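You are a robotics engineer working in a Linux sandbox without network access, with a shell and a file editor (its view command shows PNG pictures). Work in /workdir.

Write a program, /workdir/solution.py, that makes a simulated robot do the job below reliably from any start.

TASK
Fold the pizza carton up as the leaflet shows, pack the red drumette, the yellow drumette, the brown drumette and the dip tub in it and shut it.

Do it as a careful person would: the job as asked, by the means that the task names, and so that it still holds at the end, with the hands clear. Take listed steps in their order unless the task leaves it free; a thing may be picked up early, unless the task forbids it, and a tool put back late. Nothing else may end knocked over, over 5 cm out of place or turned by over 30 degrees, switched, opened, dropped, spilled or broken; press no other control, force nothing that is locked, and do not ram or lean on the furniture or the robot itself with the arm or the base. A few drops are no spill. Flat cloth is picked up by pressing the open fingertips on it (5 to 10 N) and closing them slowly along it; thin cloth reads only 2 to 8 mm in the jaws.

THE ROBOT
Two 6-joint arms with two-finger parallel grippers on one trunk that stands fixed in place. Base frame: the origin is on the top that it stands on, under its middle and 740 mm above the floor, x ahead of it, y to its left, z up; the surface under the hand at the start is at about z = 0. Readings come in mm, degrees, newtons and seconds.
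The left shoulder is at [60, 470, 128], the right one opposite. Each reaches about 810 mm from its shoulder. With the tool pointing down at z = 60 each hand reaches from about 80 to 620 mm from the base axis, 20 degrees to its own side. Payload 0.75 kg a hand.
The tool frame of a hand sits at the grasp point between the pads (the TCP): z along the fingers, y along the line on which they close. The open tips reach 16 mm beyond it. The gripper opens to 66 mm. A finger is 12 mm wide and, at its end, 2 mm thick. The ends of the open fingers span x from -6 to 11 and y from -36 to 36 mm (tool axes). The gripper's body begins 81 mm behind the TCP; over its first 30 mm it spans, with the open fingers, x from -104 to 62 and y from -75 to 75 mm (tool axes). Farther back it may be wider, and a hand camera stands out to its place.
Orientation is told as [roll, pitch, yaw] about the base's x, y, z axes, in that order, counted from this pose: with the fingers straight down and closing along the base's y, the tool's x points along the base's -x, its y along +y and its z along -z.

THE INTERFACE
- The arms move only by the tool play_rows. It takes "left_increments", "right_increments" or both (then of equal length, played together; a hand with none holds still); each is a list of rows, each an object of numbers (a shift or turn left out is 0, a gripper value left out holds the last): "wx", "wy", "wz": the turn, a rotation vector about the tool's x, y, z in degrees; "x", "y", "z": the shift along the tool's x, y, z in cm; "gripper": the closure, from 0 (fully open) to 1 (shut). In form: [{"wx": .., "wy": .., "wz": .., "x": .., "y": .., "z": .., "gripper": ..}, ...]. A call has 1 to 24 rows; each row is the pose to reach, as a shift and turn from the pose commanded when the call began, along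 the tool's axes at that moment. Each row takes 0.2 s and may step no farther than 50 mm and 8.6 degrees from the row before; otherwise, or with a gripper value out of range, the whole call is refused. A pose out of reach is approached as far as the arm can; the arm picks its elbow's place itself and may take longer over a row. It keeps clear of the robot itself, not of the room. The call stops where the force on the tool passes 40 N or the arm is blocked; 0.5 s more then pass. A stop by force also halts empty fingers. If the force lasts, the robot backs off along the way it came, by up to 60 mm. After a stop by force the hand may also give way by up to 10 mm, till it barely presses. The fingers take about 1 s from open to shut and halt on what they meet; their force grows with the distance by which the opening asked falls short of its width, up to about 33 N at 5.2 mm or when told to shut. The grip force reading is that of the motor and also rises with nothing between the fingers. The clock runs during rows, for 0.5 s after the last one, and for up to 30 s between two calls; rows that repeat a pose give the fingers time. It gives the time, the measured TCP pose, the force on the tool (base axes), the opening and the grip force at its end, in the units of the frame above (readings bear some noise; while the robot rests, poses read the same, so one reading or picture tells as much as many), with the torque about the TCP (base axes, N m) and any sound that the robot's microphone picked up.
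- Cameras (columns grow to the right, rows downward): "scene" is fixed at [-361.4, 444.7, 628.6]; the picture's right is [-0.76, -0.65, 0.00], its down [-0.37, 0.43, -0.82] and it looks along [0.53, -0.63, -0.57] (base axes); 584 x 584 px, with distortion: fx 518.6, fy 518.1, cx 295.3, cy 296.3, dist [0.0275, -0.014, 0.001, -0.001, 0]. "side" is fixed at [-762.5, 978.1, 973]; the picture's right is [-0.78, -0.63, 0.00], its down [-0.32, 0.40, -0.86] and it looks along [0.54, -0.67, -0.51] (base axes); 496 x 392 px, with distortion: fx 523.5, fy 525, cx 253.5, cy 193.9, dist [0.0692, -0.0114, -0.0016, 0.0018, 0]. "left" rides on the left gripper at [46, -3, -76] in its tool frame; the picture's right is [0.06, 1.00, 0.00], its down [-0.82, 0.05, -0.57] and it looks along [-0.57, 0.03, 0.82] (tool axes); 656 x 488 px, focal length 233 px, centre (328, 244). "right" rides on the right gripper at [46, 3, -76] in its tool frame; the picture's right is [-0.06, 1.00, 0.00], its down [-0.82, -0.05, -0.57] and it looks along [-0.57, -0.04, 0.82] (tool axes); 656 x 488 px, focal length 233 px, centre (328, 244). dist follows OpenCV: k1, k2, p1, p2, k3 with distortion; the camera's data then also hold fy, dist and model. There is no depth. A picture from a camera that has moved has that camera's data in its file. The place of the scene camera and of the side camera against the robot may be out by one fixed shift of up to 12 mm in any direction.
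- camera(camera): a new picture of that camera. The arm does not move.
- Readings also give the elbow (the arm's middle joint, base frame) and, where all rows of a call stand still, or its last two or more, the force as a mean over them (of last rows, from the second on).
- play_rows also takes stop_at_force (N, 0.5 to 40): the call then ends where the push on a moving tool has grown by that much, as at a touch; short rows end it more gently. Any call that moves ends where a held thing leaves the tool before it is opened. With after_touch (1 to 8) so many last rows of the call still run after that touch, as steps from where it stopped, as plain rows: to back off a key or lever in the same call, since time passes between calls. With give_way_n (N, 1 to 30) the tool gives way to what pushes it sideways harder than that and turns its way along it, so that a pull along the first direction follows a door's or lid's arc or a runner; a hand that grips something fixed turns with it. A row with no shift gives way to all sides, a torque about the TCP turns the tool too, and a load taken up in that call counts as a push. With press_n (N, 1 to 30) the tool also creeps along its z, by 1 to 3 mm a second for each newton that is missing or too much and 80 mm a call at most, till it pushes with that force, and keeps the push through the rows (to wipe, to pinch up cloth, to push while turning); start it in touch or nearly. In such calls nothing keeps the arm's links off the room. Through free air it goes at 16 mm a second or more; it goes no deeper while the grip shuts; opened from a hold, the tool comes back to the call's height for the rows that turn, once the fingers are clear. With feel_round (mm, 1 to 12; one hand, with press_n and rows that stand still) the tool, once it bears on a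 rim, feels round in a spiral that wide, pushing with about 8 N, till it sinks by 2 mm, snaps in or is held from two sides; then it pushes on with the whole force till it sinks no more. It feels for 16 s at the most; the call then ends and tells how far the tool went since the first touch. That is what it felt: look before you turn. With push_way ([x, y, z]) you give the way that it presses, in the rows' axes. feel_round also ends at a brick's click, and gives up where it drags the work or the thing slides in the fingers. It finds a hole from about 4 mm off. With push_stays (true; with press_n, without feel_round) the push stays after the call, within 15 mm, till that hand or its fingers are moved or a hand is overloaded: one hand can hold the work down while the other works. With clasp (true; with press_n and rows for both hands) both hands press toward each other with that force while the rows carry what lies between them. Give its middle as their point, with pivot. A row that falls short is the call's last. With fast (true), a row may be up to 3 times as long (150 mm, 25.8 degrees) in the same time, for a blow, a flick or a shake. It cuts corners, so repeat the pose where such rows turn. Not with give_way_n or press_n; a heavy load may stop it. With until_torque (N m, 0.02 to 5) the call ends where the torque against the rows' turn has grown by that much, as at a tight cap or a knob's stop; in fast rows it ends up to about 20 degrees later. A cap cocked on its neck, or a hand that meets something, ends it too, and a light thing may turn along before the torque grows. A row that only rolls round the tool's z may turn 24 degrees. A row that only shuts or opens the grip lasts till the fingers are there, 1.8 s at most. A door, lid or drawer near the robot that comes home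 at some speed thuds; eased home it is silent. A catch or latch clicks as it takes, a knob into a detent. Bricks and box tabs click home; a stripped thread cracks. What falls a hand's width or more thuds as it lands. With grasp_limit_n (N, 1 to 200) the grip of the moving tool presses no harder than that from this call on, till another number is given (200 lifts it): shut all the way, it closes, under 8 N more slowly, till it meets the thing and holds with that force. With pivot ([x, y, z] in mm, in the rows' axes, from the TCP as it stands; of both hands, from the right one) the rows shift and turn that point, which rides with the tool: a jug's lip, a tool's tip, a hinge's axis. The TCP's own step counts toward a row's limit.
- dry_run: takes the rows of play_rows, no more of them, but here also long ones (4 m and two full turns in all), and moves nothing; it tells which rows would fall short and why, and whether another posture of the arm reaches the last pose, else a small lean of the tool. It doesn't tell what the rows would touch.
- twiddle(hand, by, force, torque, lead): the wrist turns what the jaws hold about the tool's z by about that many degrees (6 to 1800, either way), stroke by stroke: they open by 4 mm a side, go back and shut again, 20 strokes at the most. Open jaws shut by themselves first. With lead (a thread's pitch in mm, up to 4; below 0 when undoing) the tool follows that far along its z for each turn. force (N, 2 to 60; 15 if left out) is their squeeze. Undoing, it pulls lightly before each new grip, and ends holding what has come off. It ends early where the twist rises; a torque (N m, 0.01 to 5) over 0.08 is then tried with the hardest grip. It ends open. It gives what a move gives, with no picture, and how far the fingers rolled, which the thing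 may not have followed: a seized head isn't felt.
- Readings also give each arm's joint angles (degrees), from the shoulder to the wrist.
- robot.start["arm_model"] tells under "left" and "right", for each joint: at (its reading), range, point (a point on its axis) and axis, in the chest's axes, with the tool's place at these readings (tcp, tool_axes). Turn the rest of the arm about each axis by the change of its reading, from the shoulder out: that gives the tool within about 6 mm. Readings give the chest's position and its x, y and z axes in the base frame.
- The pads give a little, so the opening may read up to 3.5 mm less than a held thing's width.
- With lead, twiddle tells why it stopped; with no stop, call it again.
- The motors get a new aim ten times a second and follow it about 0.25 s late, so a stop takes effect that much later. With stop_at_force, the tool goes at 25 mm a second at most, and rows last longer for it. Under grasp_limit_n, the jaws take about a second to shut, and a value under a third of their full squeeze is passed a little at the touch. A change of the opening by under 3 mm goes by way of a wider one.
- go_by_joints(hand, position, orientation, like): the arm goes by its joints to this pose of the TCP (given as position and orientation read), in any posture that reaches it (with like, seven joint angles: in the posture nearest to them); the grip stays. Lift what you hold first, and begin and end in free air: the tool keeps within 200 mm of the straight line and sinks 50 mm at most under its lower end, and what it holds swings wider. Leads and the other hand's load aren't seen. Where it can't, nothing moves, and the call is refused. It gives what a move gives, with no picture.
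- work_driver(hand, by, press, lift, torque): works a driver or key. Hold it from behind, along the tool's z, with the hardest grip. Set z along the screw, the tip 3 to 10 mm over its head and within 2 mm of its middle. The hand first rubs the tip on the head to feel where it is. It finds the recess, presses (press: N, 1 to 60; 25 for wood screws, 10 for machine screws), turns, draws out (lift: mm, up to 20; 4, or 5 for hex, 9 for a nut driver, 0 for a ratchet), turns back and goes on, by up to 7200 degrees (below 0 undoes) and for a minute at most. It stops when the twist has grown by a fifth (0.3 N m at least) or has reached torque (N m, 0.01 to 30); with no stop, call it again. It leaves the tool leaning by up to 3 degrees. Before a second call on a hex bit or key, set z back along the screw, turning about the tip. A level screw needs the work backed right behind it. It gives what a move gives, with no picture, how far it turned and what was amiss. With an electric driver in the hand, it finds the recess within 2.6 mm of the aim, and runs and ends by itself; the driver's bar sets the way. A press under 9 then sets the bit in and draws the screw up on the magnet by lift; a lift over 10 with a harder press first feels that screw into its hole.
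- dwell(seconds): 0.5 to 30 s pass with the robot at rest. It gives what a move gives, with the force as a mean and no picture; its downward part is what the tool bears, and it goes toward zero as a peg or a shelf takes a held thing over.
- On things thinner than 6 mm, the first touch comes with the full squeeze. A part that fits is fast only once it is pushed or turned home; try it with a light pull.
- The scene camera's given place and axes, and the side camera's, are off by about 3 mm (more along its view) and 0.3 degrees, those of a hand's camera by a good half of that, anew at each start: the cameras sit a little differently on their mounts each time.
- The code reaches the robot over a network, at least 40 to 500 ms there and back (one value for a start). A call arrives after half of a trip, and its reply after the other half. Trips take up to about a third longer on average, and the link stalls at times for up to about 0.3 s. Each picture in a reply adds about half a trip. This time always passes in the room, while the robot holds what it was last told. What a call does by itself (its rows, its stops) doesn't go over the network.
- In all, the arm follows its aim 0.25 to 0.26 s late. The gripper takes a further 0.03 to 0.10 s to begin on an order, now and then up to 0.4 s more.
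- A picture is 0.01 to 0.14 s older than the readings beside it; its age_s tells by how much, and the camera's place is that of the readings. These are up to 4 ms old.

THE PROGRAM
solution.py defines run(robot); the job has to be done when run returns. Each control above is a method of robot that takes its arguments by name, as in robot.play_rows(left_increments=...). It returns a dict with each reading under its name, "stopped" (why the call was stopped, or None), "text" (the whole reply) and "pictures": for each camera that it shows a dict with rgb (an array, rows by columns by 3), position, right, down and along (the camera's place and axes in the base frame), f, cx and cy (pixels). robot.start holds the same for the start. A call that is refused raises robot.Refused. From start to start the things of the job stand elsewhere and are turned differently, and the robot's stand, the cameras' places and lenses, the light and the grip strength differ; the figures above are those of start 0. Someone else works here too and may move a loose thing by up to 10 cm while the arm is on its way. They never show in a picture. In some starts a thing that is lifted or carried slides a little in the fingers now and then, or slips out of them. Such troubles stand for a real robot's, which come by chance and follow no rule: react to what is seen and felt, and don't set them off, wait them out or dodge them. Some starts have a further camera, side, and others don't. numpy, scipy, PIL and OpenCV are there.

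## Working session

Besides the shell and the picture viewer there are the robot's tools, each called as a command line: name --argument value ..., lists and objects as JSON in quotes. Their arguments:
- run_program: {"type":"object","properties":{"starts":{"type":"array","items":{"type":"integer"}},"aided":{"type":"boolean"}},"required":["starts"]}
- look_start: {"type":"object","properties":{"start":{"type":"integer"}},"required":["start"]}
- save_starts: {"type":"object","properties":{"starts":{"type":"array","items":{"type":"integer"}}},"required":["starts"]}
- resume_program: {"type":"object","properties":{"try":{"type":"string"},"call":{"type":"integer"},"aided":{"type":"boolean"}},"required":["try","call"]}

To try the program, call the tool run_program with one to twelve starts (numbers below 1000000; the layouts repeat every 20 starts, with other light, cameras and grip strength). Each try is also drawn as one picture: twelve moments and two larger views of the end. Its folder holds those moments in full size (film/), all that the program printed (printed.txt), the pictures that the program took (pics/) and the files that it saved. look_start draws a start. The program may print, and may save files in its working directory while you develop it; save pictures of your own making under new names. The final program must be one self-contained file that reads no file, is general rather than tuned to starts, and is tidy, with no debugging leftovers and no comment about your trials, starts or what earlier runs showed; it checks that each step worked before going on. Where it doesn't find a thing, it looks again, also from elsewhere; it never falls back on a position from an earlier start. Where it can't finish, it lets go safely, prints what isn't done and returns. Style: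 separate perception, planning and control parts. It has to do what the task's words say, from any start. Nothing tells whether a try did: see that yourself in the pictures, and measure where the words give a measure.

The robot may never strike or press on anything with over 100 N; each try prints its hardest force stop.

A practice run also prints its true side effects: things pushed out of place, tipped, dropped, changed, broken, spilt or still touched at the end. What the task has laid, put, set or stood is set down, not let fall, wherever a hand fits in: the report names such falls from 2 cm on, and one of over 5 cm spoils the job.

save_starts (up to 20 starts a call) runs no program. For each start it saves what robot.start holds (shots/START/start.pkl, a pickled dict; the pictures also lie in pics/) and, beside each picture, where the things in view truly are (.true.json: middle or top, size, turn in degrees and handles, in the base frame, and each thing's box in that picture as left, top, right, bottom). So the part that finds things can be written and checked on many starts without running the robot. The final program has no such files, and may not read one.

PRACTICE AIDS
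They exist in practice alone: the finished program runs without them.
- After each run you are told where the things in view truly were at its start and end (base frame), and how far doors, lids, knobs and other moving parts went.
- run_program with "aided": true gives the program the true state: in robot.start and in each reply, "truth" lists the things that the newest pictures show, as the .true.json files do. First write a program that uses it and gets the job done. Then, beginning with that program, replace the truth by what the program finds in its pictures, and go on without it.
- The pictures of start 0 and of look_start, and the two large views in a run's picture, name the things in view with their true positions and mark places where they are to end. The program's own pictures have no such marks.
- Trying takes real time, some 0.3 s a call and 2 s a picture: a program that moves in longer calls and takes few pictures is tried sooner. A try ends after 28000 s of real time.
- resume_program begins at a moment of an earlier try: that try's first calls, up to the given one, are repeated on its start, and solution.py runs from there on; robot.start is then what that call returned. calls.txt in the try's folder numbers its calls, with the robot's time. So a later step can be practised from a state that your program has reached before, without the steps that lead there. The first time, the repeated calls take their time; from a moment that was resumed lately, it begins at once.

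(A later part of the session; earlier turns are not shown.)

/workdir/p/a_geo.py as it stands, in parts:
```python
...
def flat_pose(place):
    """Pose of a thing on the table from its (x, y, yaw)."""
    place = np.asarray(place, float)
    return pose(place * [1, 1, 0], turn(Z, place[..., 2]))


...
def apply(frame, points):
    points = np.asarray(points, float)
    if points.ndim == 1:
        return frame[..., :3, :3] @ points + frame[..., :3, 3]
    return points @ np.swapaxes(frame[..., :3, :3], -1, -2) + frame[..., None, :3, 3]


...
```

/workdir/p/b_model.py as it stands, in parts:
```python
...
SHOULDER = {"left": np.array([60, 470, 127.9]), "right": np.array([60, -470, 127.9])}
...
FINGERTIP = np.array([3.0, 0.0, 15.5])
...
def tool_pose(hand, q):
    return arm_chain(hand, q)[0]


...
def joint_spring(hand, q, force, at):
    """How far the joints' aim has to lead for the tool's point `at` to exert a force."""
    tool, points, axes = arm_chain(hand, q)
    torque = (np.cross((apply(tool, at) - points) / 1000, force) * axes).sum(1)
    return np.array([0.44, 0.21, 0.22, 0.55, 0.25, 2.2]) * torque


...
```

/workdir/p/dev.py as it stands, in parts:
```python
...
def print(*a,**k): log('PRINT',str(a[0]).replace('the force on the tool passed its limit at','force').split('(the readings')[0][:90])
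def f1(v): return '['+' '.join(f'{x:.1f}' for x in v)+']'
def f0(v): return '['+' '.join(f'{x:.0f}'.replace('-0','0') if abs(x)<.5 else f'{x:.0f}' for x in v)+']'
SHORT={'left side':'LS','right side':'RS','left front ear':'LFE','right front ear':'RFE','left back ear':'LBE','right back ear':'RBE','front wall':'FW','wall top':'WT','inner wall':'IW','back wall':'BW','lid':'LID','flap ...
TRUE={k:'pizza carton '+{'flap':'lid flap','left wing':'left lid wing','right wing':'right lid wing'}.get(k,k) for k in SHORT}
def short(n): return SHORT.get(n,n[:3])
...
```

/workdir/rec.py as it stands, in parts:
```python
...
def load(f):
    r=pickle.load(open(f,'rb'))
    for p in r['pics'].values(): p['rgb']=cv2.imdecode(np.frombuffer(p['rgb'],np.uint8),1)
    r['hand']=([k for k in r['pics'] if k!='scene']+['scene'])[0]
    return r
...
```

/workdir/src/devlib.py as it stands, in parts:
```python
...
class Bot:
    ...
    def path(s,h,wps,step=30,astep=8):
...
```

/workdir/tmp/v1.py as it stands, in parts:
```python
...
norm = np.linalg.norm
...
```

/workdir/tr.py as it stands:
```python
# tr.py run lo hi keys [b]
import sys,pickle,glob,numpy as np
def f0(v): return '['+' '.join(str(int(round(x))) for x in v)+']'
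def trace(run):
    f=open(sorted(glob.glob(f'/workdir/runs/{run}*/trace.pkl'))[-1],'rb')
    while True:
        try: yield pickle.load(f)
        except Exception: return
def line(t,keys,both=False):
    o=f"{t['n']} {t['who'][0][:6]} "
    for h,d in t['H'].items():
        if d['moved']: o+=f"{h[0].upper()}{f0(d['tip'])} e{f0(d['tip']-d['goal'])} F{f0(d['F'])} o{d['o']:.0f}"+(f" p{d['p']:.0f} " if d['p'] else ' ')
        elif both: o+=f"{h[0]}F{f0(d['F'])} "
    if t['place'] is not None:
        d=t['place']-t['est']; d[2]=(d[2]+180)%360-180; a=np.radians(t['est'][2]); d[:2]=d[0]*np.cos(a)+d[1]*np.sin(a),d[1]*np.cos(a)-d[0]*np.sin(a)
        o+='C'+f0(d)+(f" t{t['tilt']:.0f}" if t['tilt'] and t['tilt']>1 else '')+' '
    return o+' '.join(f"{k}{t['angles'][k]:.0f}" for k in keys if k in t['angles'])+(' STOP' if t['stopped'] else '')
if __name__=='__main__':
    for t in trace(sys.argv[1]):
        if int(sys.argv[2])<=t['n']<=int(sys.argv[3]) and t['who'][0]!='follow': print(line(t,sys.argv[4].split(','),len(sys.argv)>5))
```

```bash
cd /workdir && for s in 200 201 202 203 204 205 207 208 209; do echo "== $s $(tail -1 runs/104_start$s/calls.txt)"; cut -c1-110 runs/104_start$s/printed.txt; done; grep -n go_by runs/104_start209/calls.txt | tr '\n' ' '; cat p/e_plan.py
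```

```text
== 200 600 1185.8 s play_rows
The carton is folded, packed and shut.
== 201 589 1298.3 s play_rows
The carton is folded, packed and shut.
== 202 572 1049.7 s play_rows
The carton is folded, packed and shut.
== 203 589 1078.3 s play_rows
The carton is folded, packed and shut.
== 204 573 1175.1 s play_rows
The carton is folded, packed and shut.
== 205 597 1071.2 s play_rows
The carton is folded, packed and shut.
== 207 636 1347.9 s play_rows
The carton is folded, packed and shut.
== 208 692 1449.1 s play_rows
left side: stopped in row 3 (right hand): the force on the tool passed its limit at 40 N (the readings are fro
flap: the right hand finds nothing to rest on
The carton is folded, packed and shut.
== 209 670 1222.5 s play_rows
left wing: stopped in row 5 (left hand): the force on the tool passed its limit at 41 N (the readings are from
left wing: stopped in row 5 (left hand): the force on the tool passed its limit at 42 N (the readings are from
left wing: stopped in row 5 (left hand): the force on the tool passed its limit at 40 N (the readings are from
left wing: stopped in row 5 (left hand): the force on the tool passed its limit at 40 N (the readings are from
left wing: stopped in row 2 (left hand): the force on the tool passed its limit at 40 N (the readings are from
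left wing: stopped in row 5 (left hand): the force on the tool passed its limit at 40 N (the readings are from
The carton is folded, packed and shut.
1:1 6.4 s go_by_joints 3:3 10.1 s go_by_joints 367:367 688.0 s go_by_joints 377:377 703.9 s go_by_joints 386:386 714.6 s go_by_joints 404:404 745.1 s go_by_joints 415:415 761.9 s go_by_joints 424:424 772.5 s go_by_joints 

# ======================================================================================
# Planning: where the carton has to stand for each step, and which hand does what
# ======================================================================================

LEAST_EASE = 0.3
LATTICE = np.stack(np.meshgrid(np.arange(15.0, 481, 15), np.arange(-400.0, 331, 15), np.arange(0.0, 360, 5), indexing="ij"), -1)
PLACES = LATTICE.reshape(-1, 3)
HOPELESS = 3000.0


class Option(NamedTuple):
    """A way for one hand to do a step: its telling tool poses as a function of the carton's poses."""
    hand: str
    tools: Callable
    how: object = None
    cost: float = 0.0
    gripper: np.ndarray = None  # the balls' middles in the carton's frame, if they are fixed in it


def fixed_to_carton(hand, tools, how=None, cost=0.0):
    tools = np.array(tools)
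    return Option(hand, lambda cartons: cartons[..., None, :, :] @ tools, how, cost, apply(tools, GRIPPER_BALLS[:, :3]))


def leaning_home(hand, spots, yaw, lean, most_askew, how=None):
    """The fingers, 20 mm up from their tips, at points of the carton; the tool is turned and leans with respect to
    the way to its shoulder, but its fingers close no more askew to the carton's y than given."""
    def tools(cartons):
        points = apply(cartons, spots)
        way = SHOULDER[hand] - points.mean(-2)
        heading = atan2(way[..., 1], way[..., 0])
        askew = wrap(2 * (heading + yaw - atan2(cartons[..., 1, 0], cartons[..., 0, 0]))) / 2
        rot = pointing(heading + 180 + yaw - askew + np.clip(askew, -most_askew, most_askew), lean, heading)[..., None, :, :]
        return pose(points - rot @ (FINGERTIP - 20 * Z), rot)
    return Option(hand, tools, how, lean)


class Need:
    """What a step needs: room for the carton's points, one of the options and, if there are helpers, one that fits
    with it. If they are in step, the two hands take their poses together, one by one."""

    def __init__(self, points, options, helpers=None, fits=lambda option, helper: True, in_step=False):
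        def crowding(option, helper):
            if option.hand == helper.hand or not fits(option, helper):
                return np.inf
            if option.gripper is None or helper.gripper is None:
                return 0.0
            radii = GRIPPER_BALLS[:, 3]
            return self.price(ball_gap((option.gripper, radii), (helper.gripper, radii), in_step) / AT_EASE["apart"])

        self.points, self.options, self.helpers, self.in_step = points, options, helpers, in_step
        self.crowding = np.array([[crowding(option, helper) for helper in helpers] if helpers else [0.0] for option in options])

    @staticmethod
    def price(ease):
        return np.where(ease >= LEAST_EASE, 250 * (1 - np.minimum(ease, 1)), np.inf)


class Stage(NamedTuple):
    """A part of the job: what it needs, as a function of the panels' angles, and the angles that it leaves."""
    name: str
    need: Callable
    leaves: dict


class Plan(NamedTuple):
    way: np.ndarray  # the carton's places, from where it is to where the step is done
    option: Option
    helper: Option
    ease: float


def distances_from(place):
    return norm(np.c_[PLACES[:, :2] - place[:2], 3 * wrap(PLACES[:, 2] - place[2])], axis=1)


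def place_number(place):
    return int(distances_from(place).argmin())


def shape_after(stages):
    return {**dict.fromkeys(PANELS, 0.0), **{panel: angle for stage in stages for panel, angle in stage.leaves.items()}}


def handles(angles):
    """The walls by which the carton can be gripped. Without one it can be slid, but not turned."""
    return [name for name in SIDES if angles[name] > 55]


def option_balls(carton, hand, tools):
    return arm_balls(hand, tools(carton), joints_for(hand, tools(carton)))


class Planner:
    """Looks ahead over all stages, in a lattice of places. Things that can be put aside don't count there: the tub,
    and the dish as long as the carton is being folded, if that is asked for."""

    def __init__(self, room, groups, without_dish=False):
        self.room, self.groups, self.without_dish = room, groups, without_dish
        number = np.arange(len(PLACES)).reshape(LATTICE.shape[:3])
        self.links = np.hstack([[number[:-1].ravel(), number[1:].ravel()], [number[:, :-1].ravel(), number[:, 1:].ravel()],
                                [number.ravel(), np.roll(number, 1, 2).ravel()]])
        self.forget()

    def forget(self):
        self._outlooks, self._prices = {}, {}

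    def _absent(self, done):
        return (TUB, "dish") if self.without_dish and not shape_after(done)["back wall"] else (TUB,)

    def _prices_at(self, need, places, but):
        """(numbers of the places that might do, ease and price of each option and each helper there)."""
        def rate(options):
            cartons = flat_pose(places[usable])
            ease = np.array([self.room.ease(option.hand, option.tools(cartons), but) for option in options])
            return ease, np.array([[option.cost] for option in options]) + need.price(ease)

        usable = np.arange(len(places))
        ease, price = rate(need.options)
        usable = np.nonzero(np.isfinite(price).any(0))[0]
        alone = np.ones((1, len(usable))), np.zeros((1, len(usable)))
        return usable, ease[:, usable], price[:, usable], *(rate(need.helpers) if need.helpers else alone)

    def best(self, need, places, costs, but=()):
        """(cost, place's number, option, helper, ease) of the cheapest way to meet a need at one of these places."""
        found = (np.inf,)
        if not need.options or need.helpers == []:
            return found
        usable, ease, price, helper_ease, helper_price = self._prices_at(need, places, but)
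        room = self.room.carton_gap(places[usable], need.points, but) / AT_EASE["gap"]
        prices = price[:, None] + helper_price + need.price(room) + costs[usable]
        hopes = prices + need.crowding[..., None]
        for n in np.argsort(hopes.min((0, 1))):
            balls = functools.cache(functools.partial(option_balls, flat_pose(places[usable[n]])))
            for i, j in sorted(map(tuple, np.argwhere(hopes[..., n] < found[0])), key=lambda pair: hopes[(*pair, n)])[:40]:
                if hopes[i, j, n] < found[0]:
                    option, helper = need.options[i], need.helpers[j] if need.helpers else None
                    apart = ball_gap(balls(*option[:2]), balls(*helper[:2]), need.in_step) / AT_EASE["apart"] if helper else 1
                    if prices[i, j, n] + need.price(apart) < found[0]:
                        found = (prices[i, j, n] + need.price(apart), usable[n], option, helper,
                                 min(ease[i, n], helper_ease[j, n], room[n], apart))
        return found

    def _spread(self, costs, gaps, turning, least=6):
        """For each place, the least sum of a place's cost and the way from there; and the place before it on that way."""
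        toll = np.where(gaps >= least, 4.5 * (1 + np.clip(20.0 - gaps, 0, 30) / 5), np.inf)[self.links].max(0)
        toll[-len(PLACES):] += 0 if turning else np.inf
        free, sources = np.isfinite(toll), np.nonzero(np.isfinite(costs))[0]
        ends = np.hstack([self.links[:, free], [np.full(len(sources), len(PLACES)), sources]])
        graph = sparse.coo_matrix((np.r_[toll[free], costs[sources] + 1], tuple(ends)), (len(PLACES) + 1,) * 2)
        sums, before = csgraph.dijkstra(graph, directed=False, indices=len(PLACES), return_predecessors=True)
        return sums[:-1].astype(np.float32), before[:-1]

    def _stage_costs(self, stage, done):
        """For each place, the cost of doing a stage there, and all the rest. The arms are tried at a sample of places."""
        need, absent = stage.need(shape_after(done)), self._absent(done)
        room = need.price(self.room.lattice_gaps(LATTICE, need.points, absent) / AT_EASE["gap"])
        prices = self._prices.setdefault(stage.name, np.full(len(PLACES), np.nan, np.float32))
        some = np.nonzero(np.isfinite(room) & np.isnan(prices) & (PLACES @ [1, 2, 3] // 15 % 3 == 0))[0]
        prices[some] = np.inf
        for batch in np.array_split(some, len(some) // 1000 + 1) if need.options and need.helpers != [] else []:
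            usable, _, price, _, helper_price = self._prices_at(need, PLACES[batch], absent)
            prices[batch[usable]] = (price[:, None] + helper_price + need.crowding[..., None]).min((0, 1))
        return np.fmin(room + prices, HOPELESS) + self.outlook([*done, stage])

    def pending(self, done):
        """The stages that may come next."""
        names = {stage.name for stage in done}
        return next(filter(None, ([stage for stage in group if stage.name not in names] for group in self.groups)), [])

    def _choices(self, done):
        key = frozenset(stage.name for stage in done)
        if key not in self._outlooks:
            shape = shape_after(done)
            gaps = self.room.lattice_gaps(LATTICE, carton_points(shape), self._absent(done))
            self._outlooks[key] = [(stage, *self._spread(self._stage_costs(stage, done), gaps, handles(shape))) for stage in self.pending(done)]
        return self._outlooks[key]

    def outlook(self, done):
        """For each place, the cost of the rest of the job from there."""
        return np.min([costs for _, costs, _ in self._choices(done)] or [np.zeros(len(PLACES))], 0)

    def next_stage(self, done, place):
        """The stage that is best done next, and the lattice's way to where it is done."""
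        way = [place_number(place)]
        stage, _, before = min(self._choices(done), key=lambda choice: choice[1][way[0]])
        while before[way[-1]] < len(PLACES):
            way.append(before[way[-1]])
        return stage, PLACES[way]

    def cost(self, done, place):
        return self.outlook(done)[place_number(place)]

    def swept(self, done, place, count=99):
        """Points (x, y) over which the carton is expected to pass in the next stages."""
        done, points = list(done), [apply(flat_pose(place), carton_points(shape_after(done)))]
        while self.pending(done) and len(points) <= count:
            stage, way = self.next_stage(done, place)
            points.append(apply(flat_pose(way[::-1][::2]), carton_points(shape_after(done))).reshape(-1, 3))
            done, place = [*done, stage], way[-1]
        return np.vstack(points)[:, :2]

    def plan(self, need, place, angles, outlook, but=()):
        """Where and how a step is best done, in view of what comes after it; None if nowhere."""
        here, turning = place_number(place), handles(angles)
        places = PLACES if turning else PLACES * [1, 1, 0] + place * Z
        near = distances_from(PLACES[here]) < 16
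        gaps = self.room.lattice_gaps(LATTICE, carton_points(angles), but)
        ways, before = self._spread(np.where(np.arange(len(PLACES)) == here, 0, np.inf), gaps, turning, min(6, gaps[here] - 2))
        costs = ways + outlook + 110
        found = self.best(need, place[None], outlook[near].min(keepdims=True), but)
        found = found[0], None, *found[2:]
        order = np.nonzero((costs < found[0]) & (self.room.lattice_gaps(LATTICE, need.points, but) >= LEAST_EASE * AT_EASE["gap"]))[0]
        order = order[np.argsort(costs[order])]
        for batch in np.array_split(order, len(order) // 500 + 1):
            if not len(batch) or found[0] < costs[batch[0]] + 60:
                break
            better = self.best(need, places[batch], costs[batch], but)
            if better[0] < found[0]:
                found = better[0], batch[better[1]], *better[2:]
        if found[0] == np.inf:
            return None
        numbers = [] if found[1] is None else [found[1]]
        while numbers and before[numbers[0]] not in (here, len(PLACES)):
            numbers.insert(0, before[numbers[0]])
        way = np.vstack([place, places[numbers]])
        way[:, 2] = np.unwrap(way[:, 2], period=360)
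        return Plan(way, *found[2:])

    def leg(self, way, points, holds):
        """The longest straight move along a way that one of the holds can make: (places, hold), or None."""
        least = min(8.0, self.room.carton_gap(way, points).min() - 3)
        for end in way[:0:-1]:
            places = np.linspace(way[0], end, int(norm((end - way[0]) * [1, 1, 3]) / 12) + 2)
            if self.room.carton_gap(places, points).min() >= least:
                apt = [hold for hold in holds if hold.how != "rest" or abs(end[2] - way[0, 2]) < 3]
                eases = [self.room.ease(hold.hand, hold.tools(flat_pose(places)).reshape(1, -1, 4, 4))[0] for hold in apt]
                prices = Need.price(np.array(eases)) + [hold.cost for hold in apt]
                if prices.min(initial=np.inf) < np.inf:
                    return places, apt[prices.argmin()]
        return None

    def plan_here(self, need, place):
        found = self.best(need, place[None], np.zeros(1))
        return Plan(place[None], *found[2:]) if found[0] < np.inf else None
```

```bash
cd /workdir && sed -n 345,450p runs/104_start209/calls.txt | awk '{printf "%s:%s:%s ", $1,$2,substr($4,1,3)}'; echo; ls runs/104_start209/pics/*.png | awk -F/ '{print $NF}' | awk -F_ '$1>360 && $1<480' | tr '\n' ' '; for f in runs/104_start209/pics/{38,39,40,41,42,43,44,45}*_left.json; do python3 -c "
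import json,sys; d=json.load(open('$f')); print('$f'[-13:], [round(x) for x in d['position']], [round(x,2) for x in d['right']])"; done
```

```text
345:651.1:pla 346:652.6:pla 347:655.2:pla 348:657.3:pla 349:657.4:cam 350:657.5:cam 351:666.4:pla 352:667.3:pla 353:667.4:cam 354:670.7:pla 355:673.5:pla 356:675.3:pla 357:675.4:cam 358:675.5:cam 359:678.8:pla 360:678.9:cam 361:681.5:pla 362:683.3:pla 363:685.1:pla 364:686.4:pla 365:686.5:cam 366:686.6:cam 367:688.0:go_ 368:693.4:pla 369:694.5:pla 370:694.6:cam 371:697.3:pla 372:699.1:pla 373:700.9:pla 374:702.2:pla 375:702.3:cam 376:702.5:cam 377:703.9:go_ 378:704.7:pla 379:704.7:cam 380:707.5:pla 381:709.5:pla 382:711.3:pla 383:712.6:pla 384:712.7:cam 385:712.8:cam 386:714.6:go_ 387:720.1:pla 388:720.9:pla 389:720.9:cam 390:724.2:pla 391:726.0:pla 392:727.9:pla 393:728.0:cam 394:728.1:cam 395:734.3:pla 396:735.3:pla 397:735.4:cam 398:738.0:pla 399:740.1:pla 400:741.9:pla 401:743.3:pla 402:743.3:cam 403:743.5:cam 404:745.1:go_ 405:750.6:pla 406:751.5:pla 407:751.6:cam 408:754.3:pla 409:756.5:pla 410:757.3:pla 411:759.1:pla 412:760.5:pla 413:760.5:cam 414:760.7:cam 415:761.9:go_ 416:762.9:pla 417:763.0:cam 418:765.6:pla 419:767.5:pla 420:769.2:pla 421:770.6:pla 422:770.7:cam 423:770.8:cam 424:772.5:go_ 425:777.9:pla 426:778.7:pla 427:778.7:cam 428:781.9:pla 429:783.7:pla 430:785.7:pla 431:785.7:cam 432:785.9:cam 433:788.7:pla 434:788.8:cam 435:791.6:pla 436:793.2:pla 437:794.6:pla 438:795.5:pla 439:796.5:pla 440:798.4:pla 441:800.3:pla 442:802.8:pla 443:802.9:cam 444:803.0:cam 445:805.1:pla 446:805.1:cam 447:807.6:pla 448:808.6:pla 449:809.5:pla 450:810.5:pla 
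366_left.png 367_scene.png 369_left.png 380_left.png 381_scene.png 384_left.png 388_left.png 389_scene.png 391_left.png 396_left.png 397_scene.png 401_left.png 406_left.png 407_scene.png 410_left.png 415_left.png 416_scene.png 420_left.png 424_left.png 425_scene.png 428_left.png 433_left.png 434_scene.png 438_left.png 444_left.png 445_scene.png 448_left.png 453_left.png 454_scene.png 458_left.png 462_left.png 463_scene.png 465_left.png 474_left.png 475_scene.png 477_left.png 380_left.json [235, 359, 178] [0.99, 0.13, 0.04]
384_left.json [261, 66, 170] [-0.99, -0.14, -0.03]
388_left.json [258, 9, 167] [-0.89, 0.46, -0.05]
391_left.json [230, 316, 166] [-0.89, 0.44, -0.15]
396_left.json [221, 324, 175] [-0.89, 0.44, -0.13]
401_left.json [266, 397, 166] [0.89, -0.44, 0.15]
406_left.json [260, 401, 175] [0.89, -0.44, 0.13]
410_left.json [279, 417, 168] [0.89, -0.44, 0.16]
415_left.json [275, 423, 174] [0.89, -0.43, 0.13]
420_left.json [259, 10, 170] [-0.89, 0.44, -0.06]
424_left.json [225, -36, 168] [-0.89, 0.46, -0.05]
428_left.json [228, 330, 164] [0.88, -0.46, 0.14]
433_left.json [219, 333, 172] [0.88, -0.46, 0.12]
438_left.json [216, 294, 169] [-0.88, 0.45, -0.16]
444_left.json [211, 299, 174] [-0.88, 0.46, -0.13]
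448_left.json [185, 250, 166] [-0.88, 0.45, -0.15]
453_left.json [180, 254, 176] [-0.88, 0.46, -0.13]
458_left.json [118, 149, 166] [0.89, -0.46, 0.04]
```

```bash
cd /workdir && cat > tmp/fs.py <<'E'
import sys,glob,numpy as np
sys.path.insert(0,'/workdir')
from tr import *
import collections
S=collections.defaultdict(list)
for d in sorted(glob.glob('/workdir/runs/10[0-3]_*/trace.pkl')+glob.glob('/workdir/runs/09[5-9]_*/trace.pkl')):
    run=d.split('/')[-2]
    for t in trace(run):
        for h,x in t['H'].items():
            if x['moved']:
                S[tuple(t['who'])].append(np.linalg.norm(x['F']))
        if t['stopped'] and 'force' in t['stopped']: print(run,t['who'],line(t,[]))
for k,v in sorted(S.items()):
    v=np.array(v)
    if v.max()>30: print(k,len(v),np.percentile(v,[50,90,99,100]).round())
E
python3 tmp/fs.py | cut -c1-170
```

```text
097_start72 ['pick', 'body'] 29 pick R[-216 -174 43] e[1 -3 21] F[0 -1 5] o66 C[-5 -1 0]  STOP
098_start60 ['_press_over', 'raise_panel'] 591 _press R[53 241 5] e[5 9 -2] F[2 1 6] o27 p57 C[-2 2 0]  STOP
098_start63 ['_roll_up', 'raise_panel'] 60 _roll_ R[105 21 15] e[-10 1 -60] F[-1 0 6] o58 C[-8 1 0]  STOP
098_start71 ['_roll_up', 'raise_panel'] 462 _roll_ R[-76 253 3] e[39 -4 -74] F[-1 0 1] o0 C[2 1 -1]  STOP
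098_start72 ['_roll_up', 'raise_panel'] 432 _roll_ R[100 208 2] e[3 1 0] F[-4 -1 5] o60 p23 C[-4 2 1]  STOP
098_start77 ['_roll_up', 'raise_panel'] 587 _roll_ R[4 311 3] e[4 6 -7] F[-1 0 1] o56 p40 C[0 -15 1]  STOP
100_start74 ['drag', 'slide'] 27 drag R[-42 44 3] e[13 26 0] F[0 -3 7] o12 p24 C[-3 -3 0]  STOP
101_start63 ['_tuck_flap', 'shut'] 645 _tuck_ L[35 -58 110] e[-5 -9 23] F[-2 3 -1] o42 C[-7 -4 -1]  STOP
101_start73 ['_roll_up', 'raise_panel'] 114 _roll_ L[103 -22 14] e[-12 -2 -61] F[0 0 0] o48 C[-11 -1 -1]  STOP
101_start73 ['_meet_flat_edge', 'raise_panel'] 398 _meet_ L[-106 258 2] e[-8 1 0] F[2 2 0] o50 p6 C[3 3 -1]  STOP
101_start73 ['_meet_flat_edge', 'raise_panel'] 417 _meet_ L[-105 233 2] e[-6 1 0] F[1 0 -1] o55 p6 C[2 3 0]  STOP
101_start73 ['_meet_flat_edge', 'raise_panel'] 427 _meet_ L[-105 233 3] e[-7 1 1] F[1 0 -1] o56 p6 C[2 3 0]  STOP
101_start82 ['_press_over', 'raise_panel'] 345 _press R[-56 237 6] e[-8 5 0] F[-2 2 12] o31 p33 C[12 4 -1]  STOP
101_start89 ['_roll_up', 'raise_panel'] 99 _roll_ L[102 -20 13] e[-13 0 -62] F[0 0 0] o45 C[-11 -3 0]  STOP
101_start89 ['_meet_flat_edge', 'raise_panel'] 371 _meet_ L[-107 232 2] e[-9 0 0] F[-3 -1 12] o49 p6 C[1 3 0]  STOP
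101_start89 ['_meet_flat_edge', 'raise_panel'] 382 _meet_ L[-108 233 2] e[-10 1 0] F[-4 0 14] o49 p6 C[1 2 0]  STOP
101_start89 ['_meet_flat_edge', 'raise_panel'] 392 _meet_ L[-110 257 1] e[-12 0 -1] F[-1 -1 11] o46 p6 C[-1 3 0]  STOP
102_start131 ['_roll_up', 'raise_panel'] 111 _roll_ R[109 22 9] e[6 2 1] F[-1 0 0] o61 p45 C[-7 4 -1]  STOP
102_start134 ['_roll_up', 'raise_panel'] 107 _roll_ R[109 -20 2] e[3 0 1] F[-6 0 6] o64 p22 C[-6 1 0]  STOP
102_start134 ['_roll_up', 'raise_panel'] 123 _roll_ R[102 -20 15] e[-13 0 -60] F[-1 2 8] o55 C[-16 2 -1]  STOP
102_start139 ['fold_ear', 'action'] 179 fold_e L[75 -97 26] e[6 18 -58] F[3 -1 5] o0 C[-11 17 6] t3  STOP
103_start143 ['fold_ear', 'action'] 185 fold_e L[66 -98 26] e[-3 17 -58] F[0 2 4] o0 C[-21 17 6] t3  STOP
103_start144 ['_roll_up', 'raise_panel'] 95 _roll_ R[-104 -16 14] e[11 4 -61] F[2 2 10] o56 C[6 4 0]  STOP
103_start148 ['_roll_up', 'raise_panel'] 102 _roll_ R[-102 24 15] e[13 4 -60] F[1 1 10] o55 C[10 0 0]  STOP
103_start148 ['_meet_flat_edge', 'raise_panel'] 477 _meet_ L[46 322 1] e[1 12 -1] F[-1 -5 4] o50 p6 C[3 1 1]  STOP
103_start148 ['_meet_flat_edge', 'raise_panel'] 486 _meet_ L[-1 318 2] e[-1 8 0] F[0 -3 -1] o51 p6 C[4 2 1]  STOP
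103_start150 ['fold_ear', 'action'] 155 fold_e L[70 -89 28] e[1 27 -55] F[-2 5 7] o0 C[-21 17 8] t2  STOP
103_start150 ['_press_over', 'raise_panel'] 369 _press R[52 212 5] e[4 5 -1] F[0 2 8] o27 p35 C[-6 6 0]  STOP
103_start157 ['_seat_tabs', '_roll_over'] 218 _seat_ L[57 -73 53] e[-5 10 44] F[2 -2 4] o12 C[-3 0 0]  STOP
103_start159 ['_roll_up', 'raise_panel'] 135 _roll_ L[105 -18 16] e[-11 2 -59] F[0 0 1] o53 C[-12 2 0]  STOP
('_meet_flat_edge', 'raise_panel') 640 [15. 29. 35. 39.]
('_press_over', 'raise_panel') 565 [21. 26. 32. 35.]
('_roll_over', 'roll_front') 280 [ 7. 13. 26. 35.]
('_roll_up', 'raise_panel') 3073 [19. 28. 33. 38.]
('_seat_tabs', '_roll_over') 283 [16. 24. 30. 36.]
('_tuck_flap', 'shut') 231 [ 6.  9. 24. 33.]
('bear', '_meet_flat_edge') 775 [24. 28. 32. 35.]
('bear', '_meet_raised_edge') 453 [19. 26. 29. 32.]
('bear', 'press_front') 103 [25. 31. 33. 35.]
('drag', 'slide') 118 [16. 21. 27. 31.]
('shut', 'action') 193 [ 4.  7. 12. 30.]
```

```bash
cd /workdir && sed -n 1,110p p/b_model.py; cat > tmp/fs2.py <<'E'
import sys,glob,numpy as np
sys.path.insert(0,'/workdir')
from tr import *
exec(open('/workdir/p/a_geo.py').read()+open('/workdir/p/b_model.py').read())
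rows=[]
for d in sorted(glob.glob('/workdir/runs/10[0-3]_*/trace.pkl')):
    run=d.split('/')[-2]; prev=None
    for t in trace(run):
        if t['who'][0]=='_meet_flat_edge' and prev['who'][0]=='land':
            for h,x in t['H'].items():
                if x['moved']:
                    p=prev['H'][h]; C=flat_pose(t['est']); way=x['goal']-p['goal']; way/=norm(way); w=C[:3,:3]@way
                    tip=apply(C,x['tip']); r=(tip-SHOULDER[h])*[1,1,0]
                    q=p['q']; K=[]
                    for F in np.eye(3): K.append(apply(tool_pose(h,q+joint_spring(h,q,F,FINGERTIP)),FINGERTIP)-apply(tool_pose(h,q),FINGERTIP))
                    f=np.linalg.solve(np.array(K).T,w)
                    rows.append((-f[2]/(f@w),run[4:],norm(r),w@r/norm(r),f@w,p['F'][2],x['F']@way,x['F'][2],(x['tip']-p['tip'])@way,bool(t['stopped'])))
        prev=t
rows.sort()
for r in rows[:-36:8]+rows[-36:]: print('%.2f %s r%.0f rad%.2f k%.1f Fz0 %.0f | Fw %.0f Fz %.0f moved %.1f %s'%r)
E
python3 tmp/fs2.py
```

```text
# ======================================================================================
# Models: the arms
# ======================================================================================

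HANDS = ("left", "right")
OTHER = {"left": "right", "right": "left"}
MIRROR = {"left": -1.0, "right": 1.0}
SHOULDER = {"left": np.array([60, 470, 127.9]), "right": np.array([60, -470, 127.9])}
UPPER_ARM, FOREARM, HAND_LENGTH, ELBOW_KINK = 305.9, 300.0, 199.7, 11.31
JOINT_RANGE = np.array([[-175, 175], [-104, 70], [19, 178], [-175, 175], [8, 126], [-175, 175.0]])
WRIST_TO_TOOL = turn(Y, 90)
TOOL_DOWN = np.diag([-1.0, 1.0, -1.0])
FULL_OPENING = 66.0
FINGERTIP = np.array([3.0, 0.0, 15.5])

# Balls (x, y, z, radius in the tool frame) that cover the gripper, the open fingers first.
FINGER_BALLS = 4
GRIPPER_BALLS = np.array([
    [3, -34, 8, 8], [3, 34, 8, 8], [0, -40, -32, 22], [0, 40, -32, 22],
    [-20, -64, -86, 14], [-20, 64, -86, 14], [16, -64, -86, 14], [16, 64, -86, 14],
    [0, -36, -75, 28], [0, 36, -75, 28], [52, 0, -82, 14], [-82, 0, -120, 34], [-8, 0, -120, 40],
    [0, 0, -160, 38], [0, 0, -200, 38]], float)


def arm_chain(hand, q):
    """Tool pose, and a point on and the direction of each joint's axis."""
    side, shoulder, q = MIRROR[hand], SHOULDER[hand], np.moveaxis(q, -1, 0)
    waist = turn(Z, side * q[0])
    elbow = shoulder + waist @ turn(Y, q[1] + ELBOW_KINK) @ (UPPER_ARM * Z)
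    fore = waist @ turn(Y, q[1] + q[2] - 90)
    wrist = elbow + fore @ (FOREARM * X)
    rolled = fore @ turn(X, side * q[3])
    pitched = rolled @ turn(Y, q[4])
    end = pitched @ turn(X, side * q[5])
    tool = pose(wrist + end @ (HAND_LENGTH * X), end @ WRIST_TO_TOOL)
    axes = [side * Z, waist[..., 1], waist[..., 1], side * fore[..., 0], rolled[..., 1], side * pitched[..., 0]]
    return tool, [shoulder, shoulder, elbow, wrist, wrist, wrist], axes


def tool_pose(hand, q):
    return arm_chain(hand, q)[0]


def joints_for(hand, tool):
    """Joint angles (elbow up) for any array of tool poses; NaN where out of reach."""
    side = MIRROR[hand]
    end = tool[..., :3, :3] @ WRIST_TO_TOOL.T
    wrist = tool[..., :3, 3] - end[..., 0] * HAND_LENGTH - SHOULDER[hand]
    waist = atan2(wrist[..., 1], wrist[..., 0])
    out, height, span = np.hypot(wrist[..., 0], wrist[..., 1]), wrist[..., 2], norm(wrist, axis=-1)
    bend = (UPPER_ARM ** 2 + span ** 2 - FOREARM ** 2) / (2 * UPPER_ARM * span)
    upper = atan2(out, height) - np.degrees(np.arccos(np.where(np.abs(bend) <= 1, bend, np.nan)))
    slope = atan2(UPPER_ARM * cos(upper) - height, out - UPPER_ARM * sin(upper))
    m = np.swapaxes(turn(Z, waist) @ turn(Y, slope), -1, -2) @ end
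    return np.stack([side * waist, upper - ELBOW_KINK, slope + 90 - upper + ELBOW_KINK,
                     side * atan2(m[..., 1, 0], -m[..., 2, 0]), np.degrees(np.arccos(np.clip(m[..., 0, 0], -1, 1))),
                     side * atan2(m[..., 0, 1], m[..., 0, 2])], -1)


def joint_margin(q):
    """Degrees left to the nearest joint limit."""
    return np.nan_to_num(np.minimum(q - JOINT_RANGE[:, 0], JOINT_RANGE[:, 1] - q).min(-1), nan=-99.0)


def arm_balls(hand, tool, q):
    """Middles and radii of balls that cover the gripper, the forearm and the elbow."""
    heading, upper = MIRROR[hand] * q[..., 0], q[..., 1] + ELBOW_KINK
    elbow = SHOULDER[hand] + UPPER_ARM * np.stack([cos(heading) * sin(upper), sin(heading) * sin(upper), cos(upper)], -1)
    gripper = apply(tool, GRIPPER_BALLS[:, :3])
    wrist = gripper[..., -1:, :]
    forearm = wrist + (elbow[..., None, :] - wrist) * np.array([0.2, 0.4, 0.6, 0.8, 1.0])[:, None]
    return np.concatenate([gripper, forearm], -2), np.r_[GRIPPER_BALLS[:, 3], np.full(5, 36.0)]


def joint_lag(hand, q, way):
    """How far the soft joints rest behind their aim: sag, and friction against their last way."""
    tool, points, axes = arm_chain(hand, q)
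    masses = ((points[2], 0.5, 2), (points[3], 0.5, 3), ((points[3] + tool[:3, 3]) / 2, 1.0, 6))
    load = np.array([sum(mass * np.cross(at - points[j], -Z) @ axes[j] for at, mass, joints in masses if j < joints)
                     for j in range(6)]) / 600
    friction = np.array([0.17, 0.37, 0.18, 0.13, 0.24, 0.23]) + np.array([0, 0.54, 0.34, 0, 0, 0]) * np.abs(load)
    return np.array([0, -1, -0.5, -2.5, -0.7, 0]) * load + way * friction


def joint_spring(hand, q, force, at):
    """How far the joints' aim has to lead for the tool's point `at` to exert a force."""
    tool, points, axes = arm_chain(hand, q)
    torque = (np.cross((apply(tool, at) - points) / 1000, force) * axes).sum(1)
    return np.array([0.44, 0.21, 0.22, 0.55, 0.25, 2.2]) * torque


def pointing(yaw, lean=0.0, towards=0.0):
    """Tool pointing down and turned by yaw, with its body leaning to the heading `towards`."""
    return turn(Z, towards) @ turn(Y, lean) @ turn(Z, yaw - towards) @ TOOL_DOWN


def with_tip_at(point, rot, sideways=0.0):
    """Tool pose that puts the fingertips' middle (or a point beside it, along y) at a point."""
    return pose(np.asarray(point, float) - rot @ (FINGERTIP + sideways * Y), rot)


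# ======================================================================================
# Models: the carton
# ======================================================================================
# Its frame lies on the table under the middle of the bottom, y towards the lid. A panel is
# given by its parent, a point on its crease, the way it points when flat, and its outline.

CARD = 3.0


-1.18 start135 r227 rad0.51 k1.8 Fz0 8 | Fw -2 Fz -3 moved 18.5 False
-0.90 start63 r289 rad-0.82 k1.6 Fz0 21 | Fw -7 Fz 3 moved 11.3 False
-0.85 start131 r233 rad-0.54 k1.6 Fz0 15 | Fw -5 Fz 2 moved 11.4 False
-0.81 start150 r323 rad-0.66 k1.4 Fz0 13 | Fw -5 Fz 2 moved 11.7 False
-0.77 start124 r250 rad-0.47 k1.5 Fz0 20 | Fw -6 Fz 4 moved 11.4 False
-0.73 start152 r248 rad-0.47 k1.4 Fz0 19 | Fw -4 Fz 1 moved 13.0 False
-0.69 start157 r226 rad-0.36 k1.6 Fz0 13 | Fw -5 Fz 2 moved 12.8 False
-0.68 start148 r328 rad-0.45 k1.1 Fz0 17 | Fw -6 Fz 3 moved 10.8 False
-0.60 start131 r259 rad-0.39 k1.3 Fz0 18 | Fw -5 Fz 3 moved 10.5 False
-0.51 start63 r175 rad-0.21 k2.1 Fz0 9 | Fw -6 Fz 5 moved 11.6 False
-0.38 start120 r264 rad-0.20 k1.3 Fz0 16 | Fw -5 Fz 4 moved 10.7 False
-0.19 start85 r290 rad-0.11 k1.1 Fz0 19 | Fw -5 Fz 1 moved 8.0 False
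0.10 start143 r250 rad0.02 k1.4 Fz0 10 | Fw -12 Fz 13 moved 5.5 False
0.24 start152 r241 rad0.18 k1.5 Fz0 18 | Fw -1 Fz 0 moved 13.4 False
0.39 start121 r253 rad0.21 k1.5 Fz0 17 | Fw -14 Fz 13 moved 4.7 False
0.62 start87 r210 rad0.37 k2.0 Fz0 8 | Fw -4 Fz 6 moved 10.3 False
0.78 start82 r197 rad0.41 k2.3 Fz0 26 | Fw -14 Fz 16 moved 6.7 False
0.79 start87 r185 rad0.44 k2.5 Fz0 18 | Fw -12 Fz 15 moved 7.9 False
0.79 start124 r224 rad0.45 k2.1 Fz0 19 | Fw -15 Fz 16 moved 6.8 False
0.81 start138 r360 rad0.99 k2.2 Fz0 14 | Fw -23 Fz 20 moved 2.9 False
0.83 start135 r223 rad0.49 k2.0 Fz0 15 | Fw -15 Fz 16 moved 5.8 False
0.86 start155 r241 rad0.52 k1.9 Fz0 24 | Fw -15 Fz 16 moved 5.5 False
0.86 start85 r185 rad0.44 k2.6 Fz0 26 | Fw -20 Fz 21 moved 5.1 False
0.88 start66 r178 rad0.50 k2.6 Fz0 7 | Fw -7 Fz 11 moved 10.8 False
0.91 start138 r322 rad0.98 k2.3 Fz0 18 | Fw -24 Fz 23 moved 1.6 False
0.92 start134 r230 rad0.57 k2.1 Fz0 12 | Fw -22 Fz 20 moved 2.5 False
0.95 start134 r228 rad0.57 k2.2 Fz0 14 | Fw -22 Fz 22 moved 1.7 False
0.96 start131 r238 rad0.64 k2.0 Fz0 19 | Fw -17 Fz 20 moved 4.5 False
0.97 start149 r296 rad0.92 k2.3 Fz0 15 | Fw -21 Fz 23 moved 1.3 False
0.98 start155 r295 rad0.99 k2.6 Fz0 15 | Fw -22 Fz 22 moved 1.6 False
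0.98 start135 r291 rad0.99 k2.6 Fz0 14 | Fw -22 Fz 21 moved 1.3 False
1.00 start131 r244 rad0.65 k2.1 Fz0 10 | Fw -18 Fz 18 moved 4.3 False
1.01 start148 r227 rad0.67 k2.2 Fz0 21 | Fw -17 Fz 14 moved 3.6 False
1.03 start135 r244 rad0.68 k2.2 Fz0 16 | Fw -25 Fz 26 moved 1.9 False
1.03 start87 r191 rad0.57 k2.8 Fz0 16 | Fw -17 Fz 21 moved 5.8 False
1.05 start155 r245 rad0.69 k2.3 Fz0 22 | Fw -25 Fz 28 moved 2.1 False
1.06 start159 r245 rad0.71 k2.1 Fz0 21 | Fw -19 Fz 18 moved 1.9 False
1.07 start128 r225 rad0.71 k2.5 Fz0 10 | Fw -16 Fz 16 moved 5.5 False
1.08 start73 r236 rad0.75 k2.7 Fz0 12 | Fw -24 Fz 25 moved 1.8 False
1.11 start89 r251 rad0.94 k2.7 Fz0 16 | Fw -21 Fz 22 moved 1.3 False
1.11 start66 r266 rad1.00 k2.6 Fz0 12 | Fw -16 Fz 17 moved 3.1 False
1.13 start134 r219 rad0.74 k2.5 Fz0 11 | Fw -25 Fz 28 moved 2.2 False
1.16 start73 r184 rad0.67 k3.4 Fz0 6 | Fw 2 Fz 0 moved 5.3 True
1.16 start89 r251 rad0.94 k2.9 Fz0 20 | Fw -23 Fz 24 moved 1.3 False
1.19 start139 r249 rad0.91 k2.4 Fz0 19 | Fw -21 Fz 21 moved 1.6 False
1.22 start73 r205 rad0.85 k3.5 Fz0 13 | Fw 1 Fz -1 moved 6.2 True
1.25 start73 r204 rad0.85 k3.6 Fz0 14 | Fw 1 Fz -1 moved 6.3 True
1.30 start89 r216 rad1.00 k3.7 Fz0 12 | Fw -3 Fz 12 moved 2.2 True
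1.31 start89 r215 rad1.00 k3.7 Fz0 16 | Fw -4 Fz 14 moved 1.9 True
1.31 start89 r215 rad1.00 k3.7 Fz0 15 | Fw -1 Fz 11 moved 1.7 True
1.32 start148 r211 rad0.92 k2.9 Fz0 14 | Fw 5 Fz 4 moved 2.4 True
1.41 start148 r204 rad0.99 k3.2 Fz0 20 | Fw 3 Fz -1 moved 4.6 True
1.44 start71 r197 rad0.94 k3.5 Fz0 11 | Fw -2 Fz 1 moved 14.8 False
```

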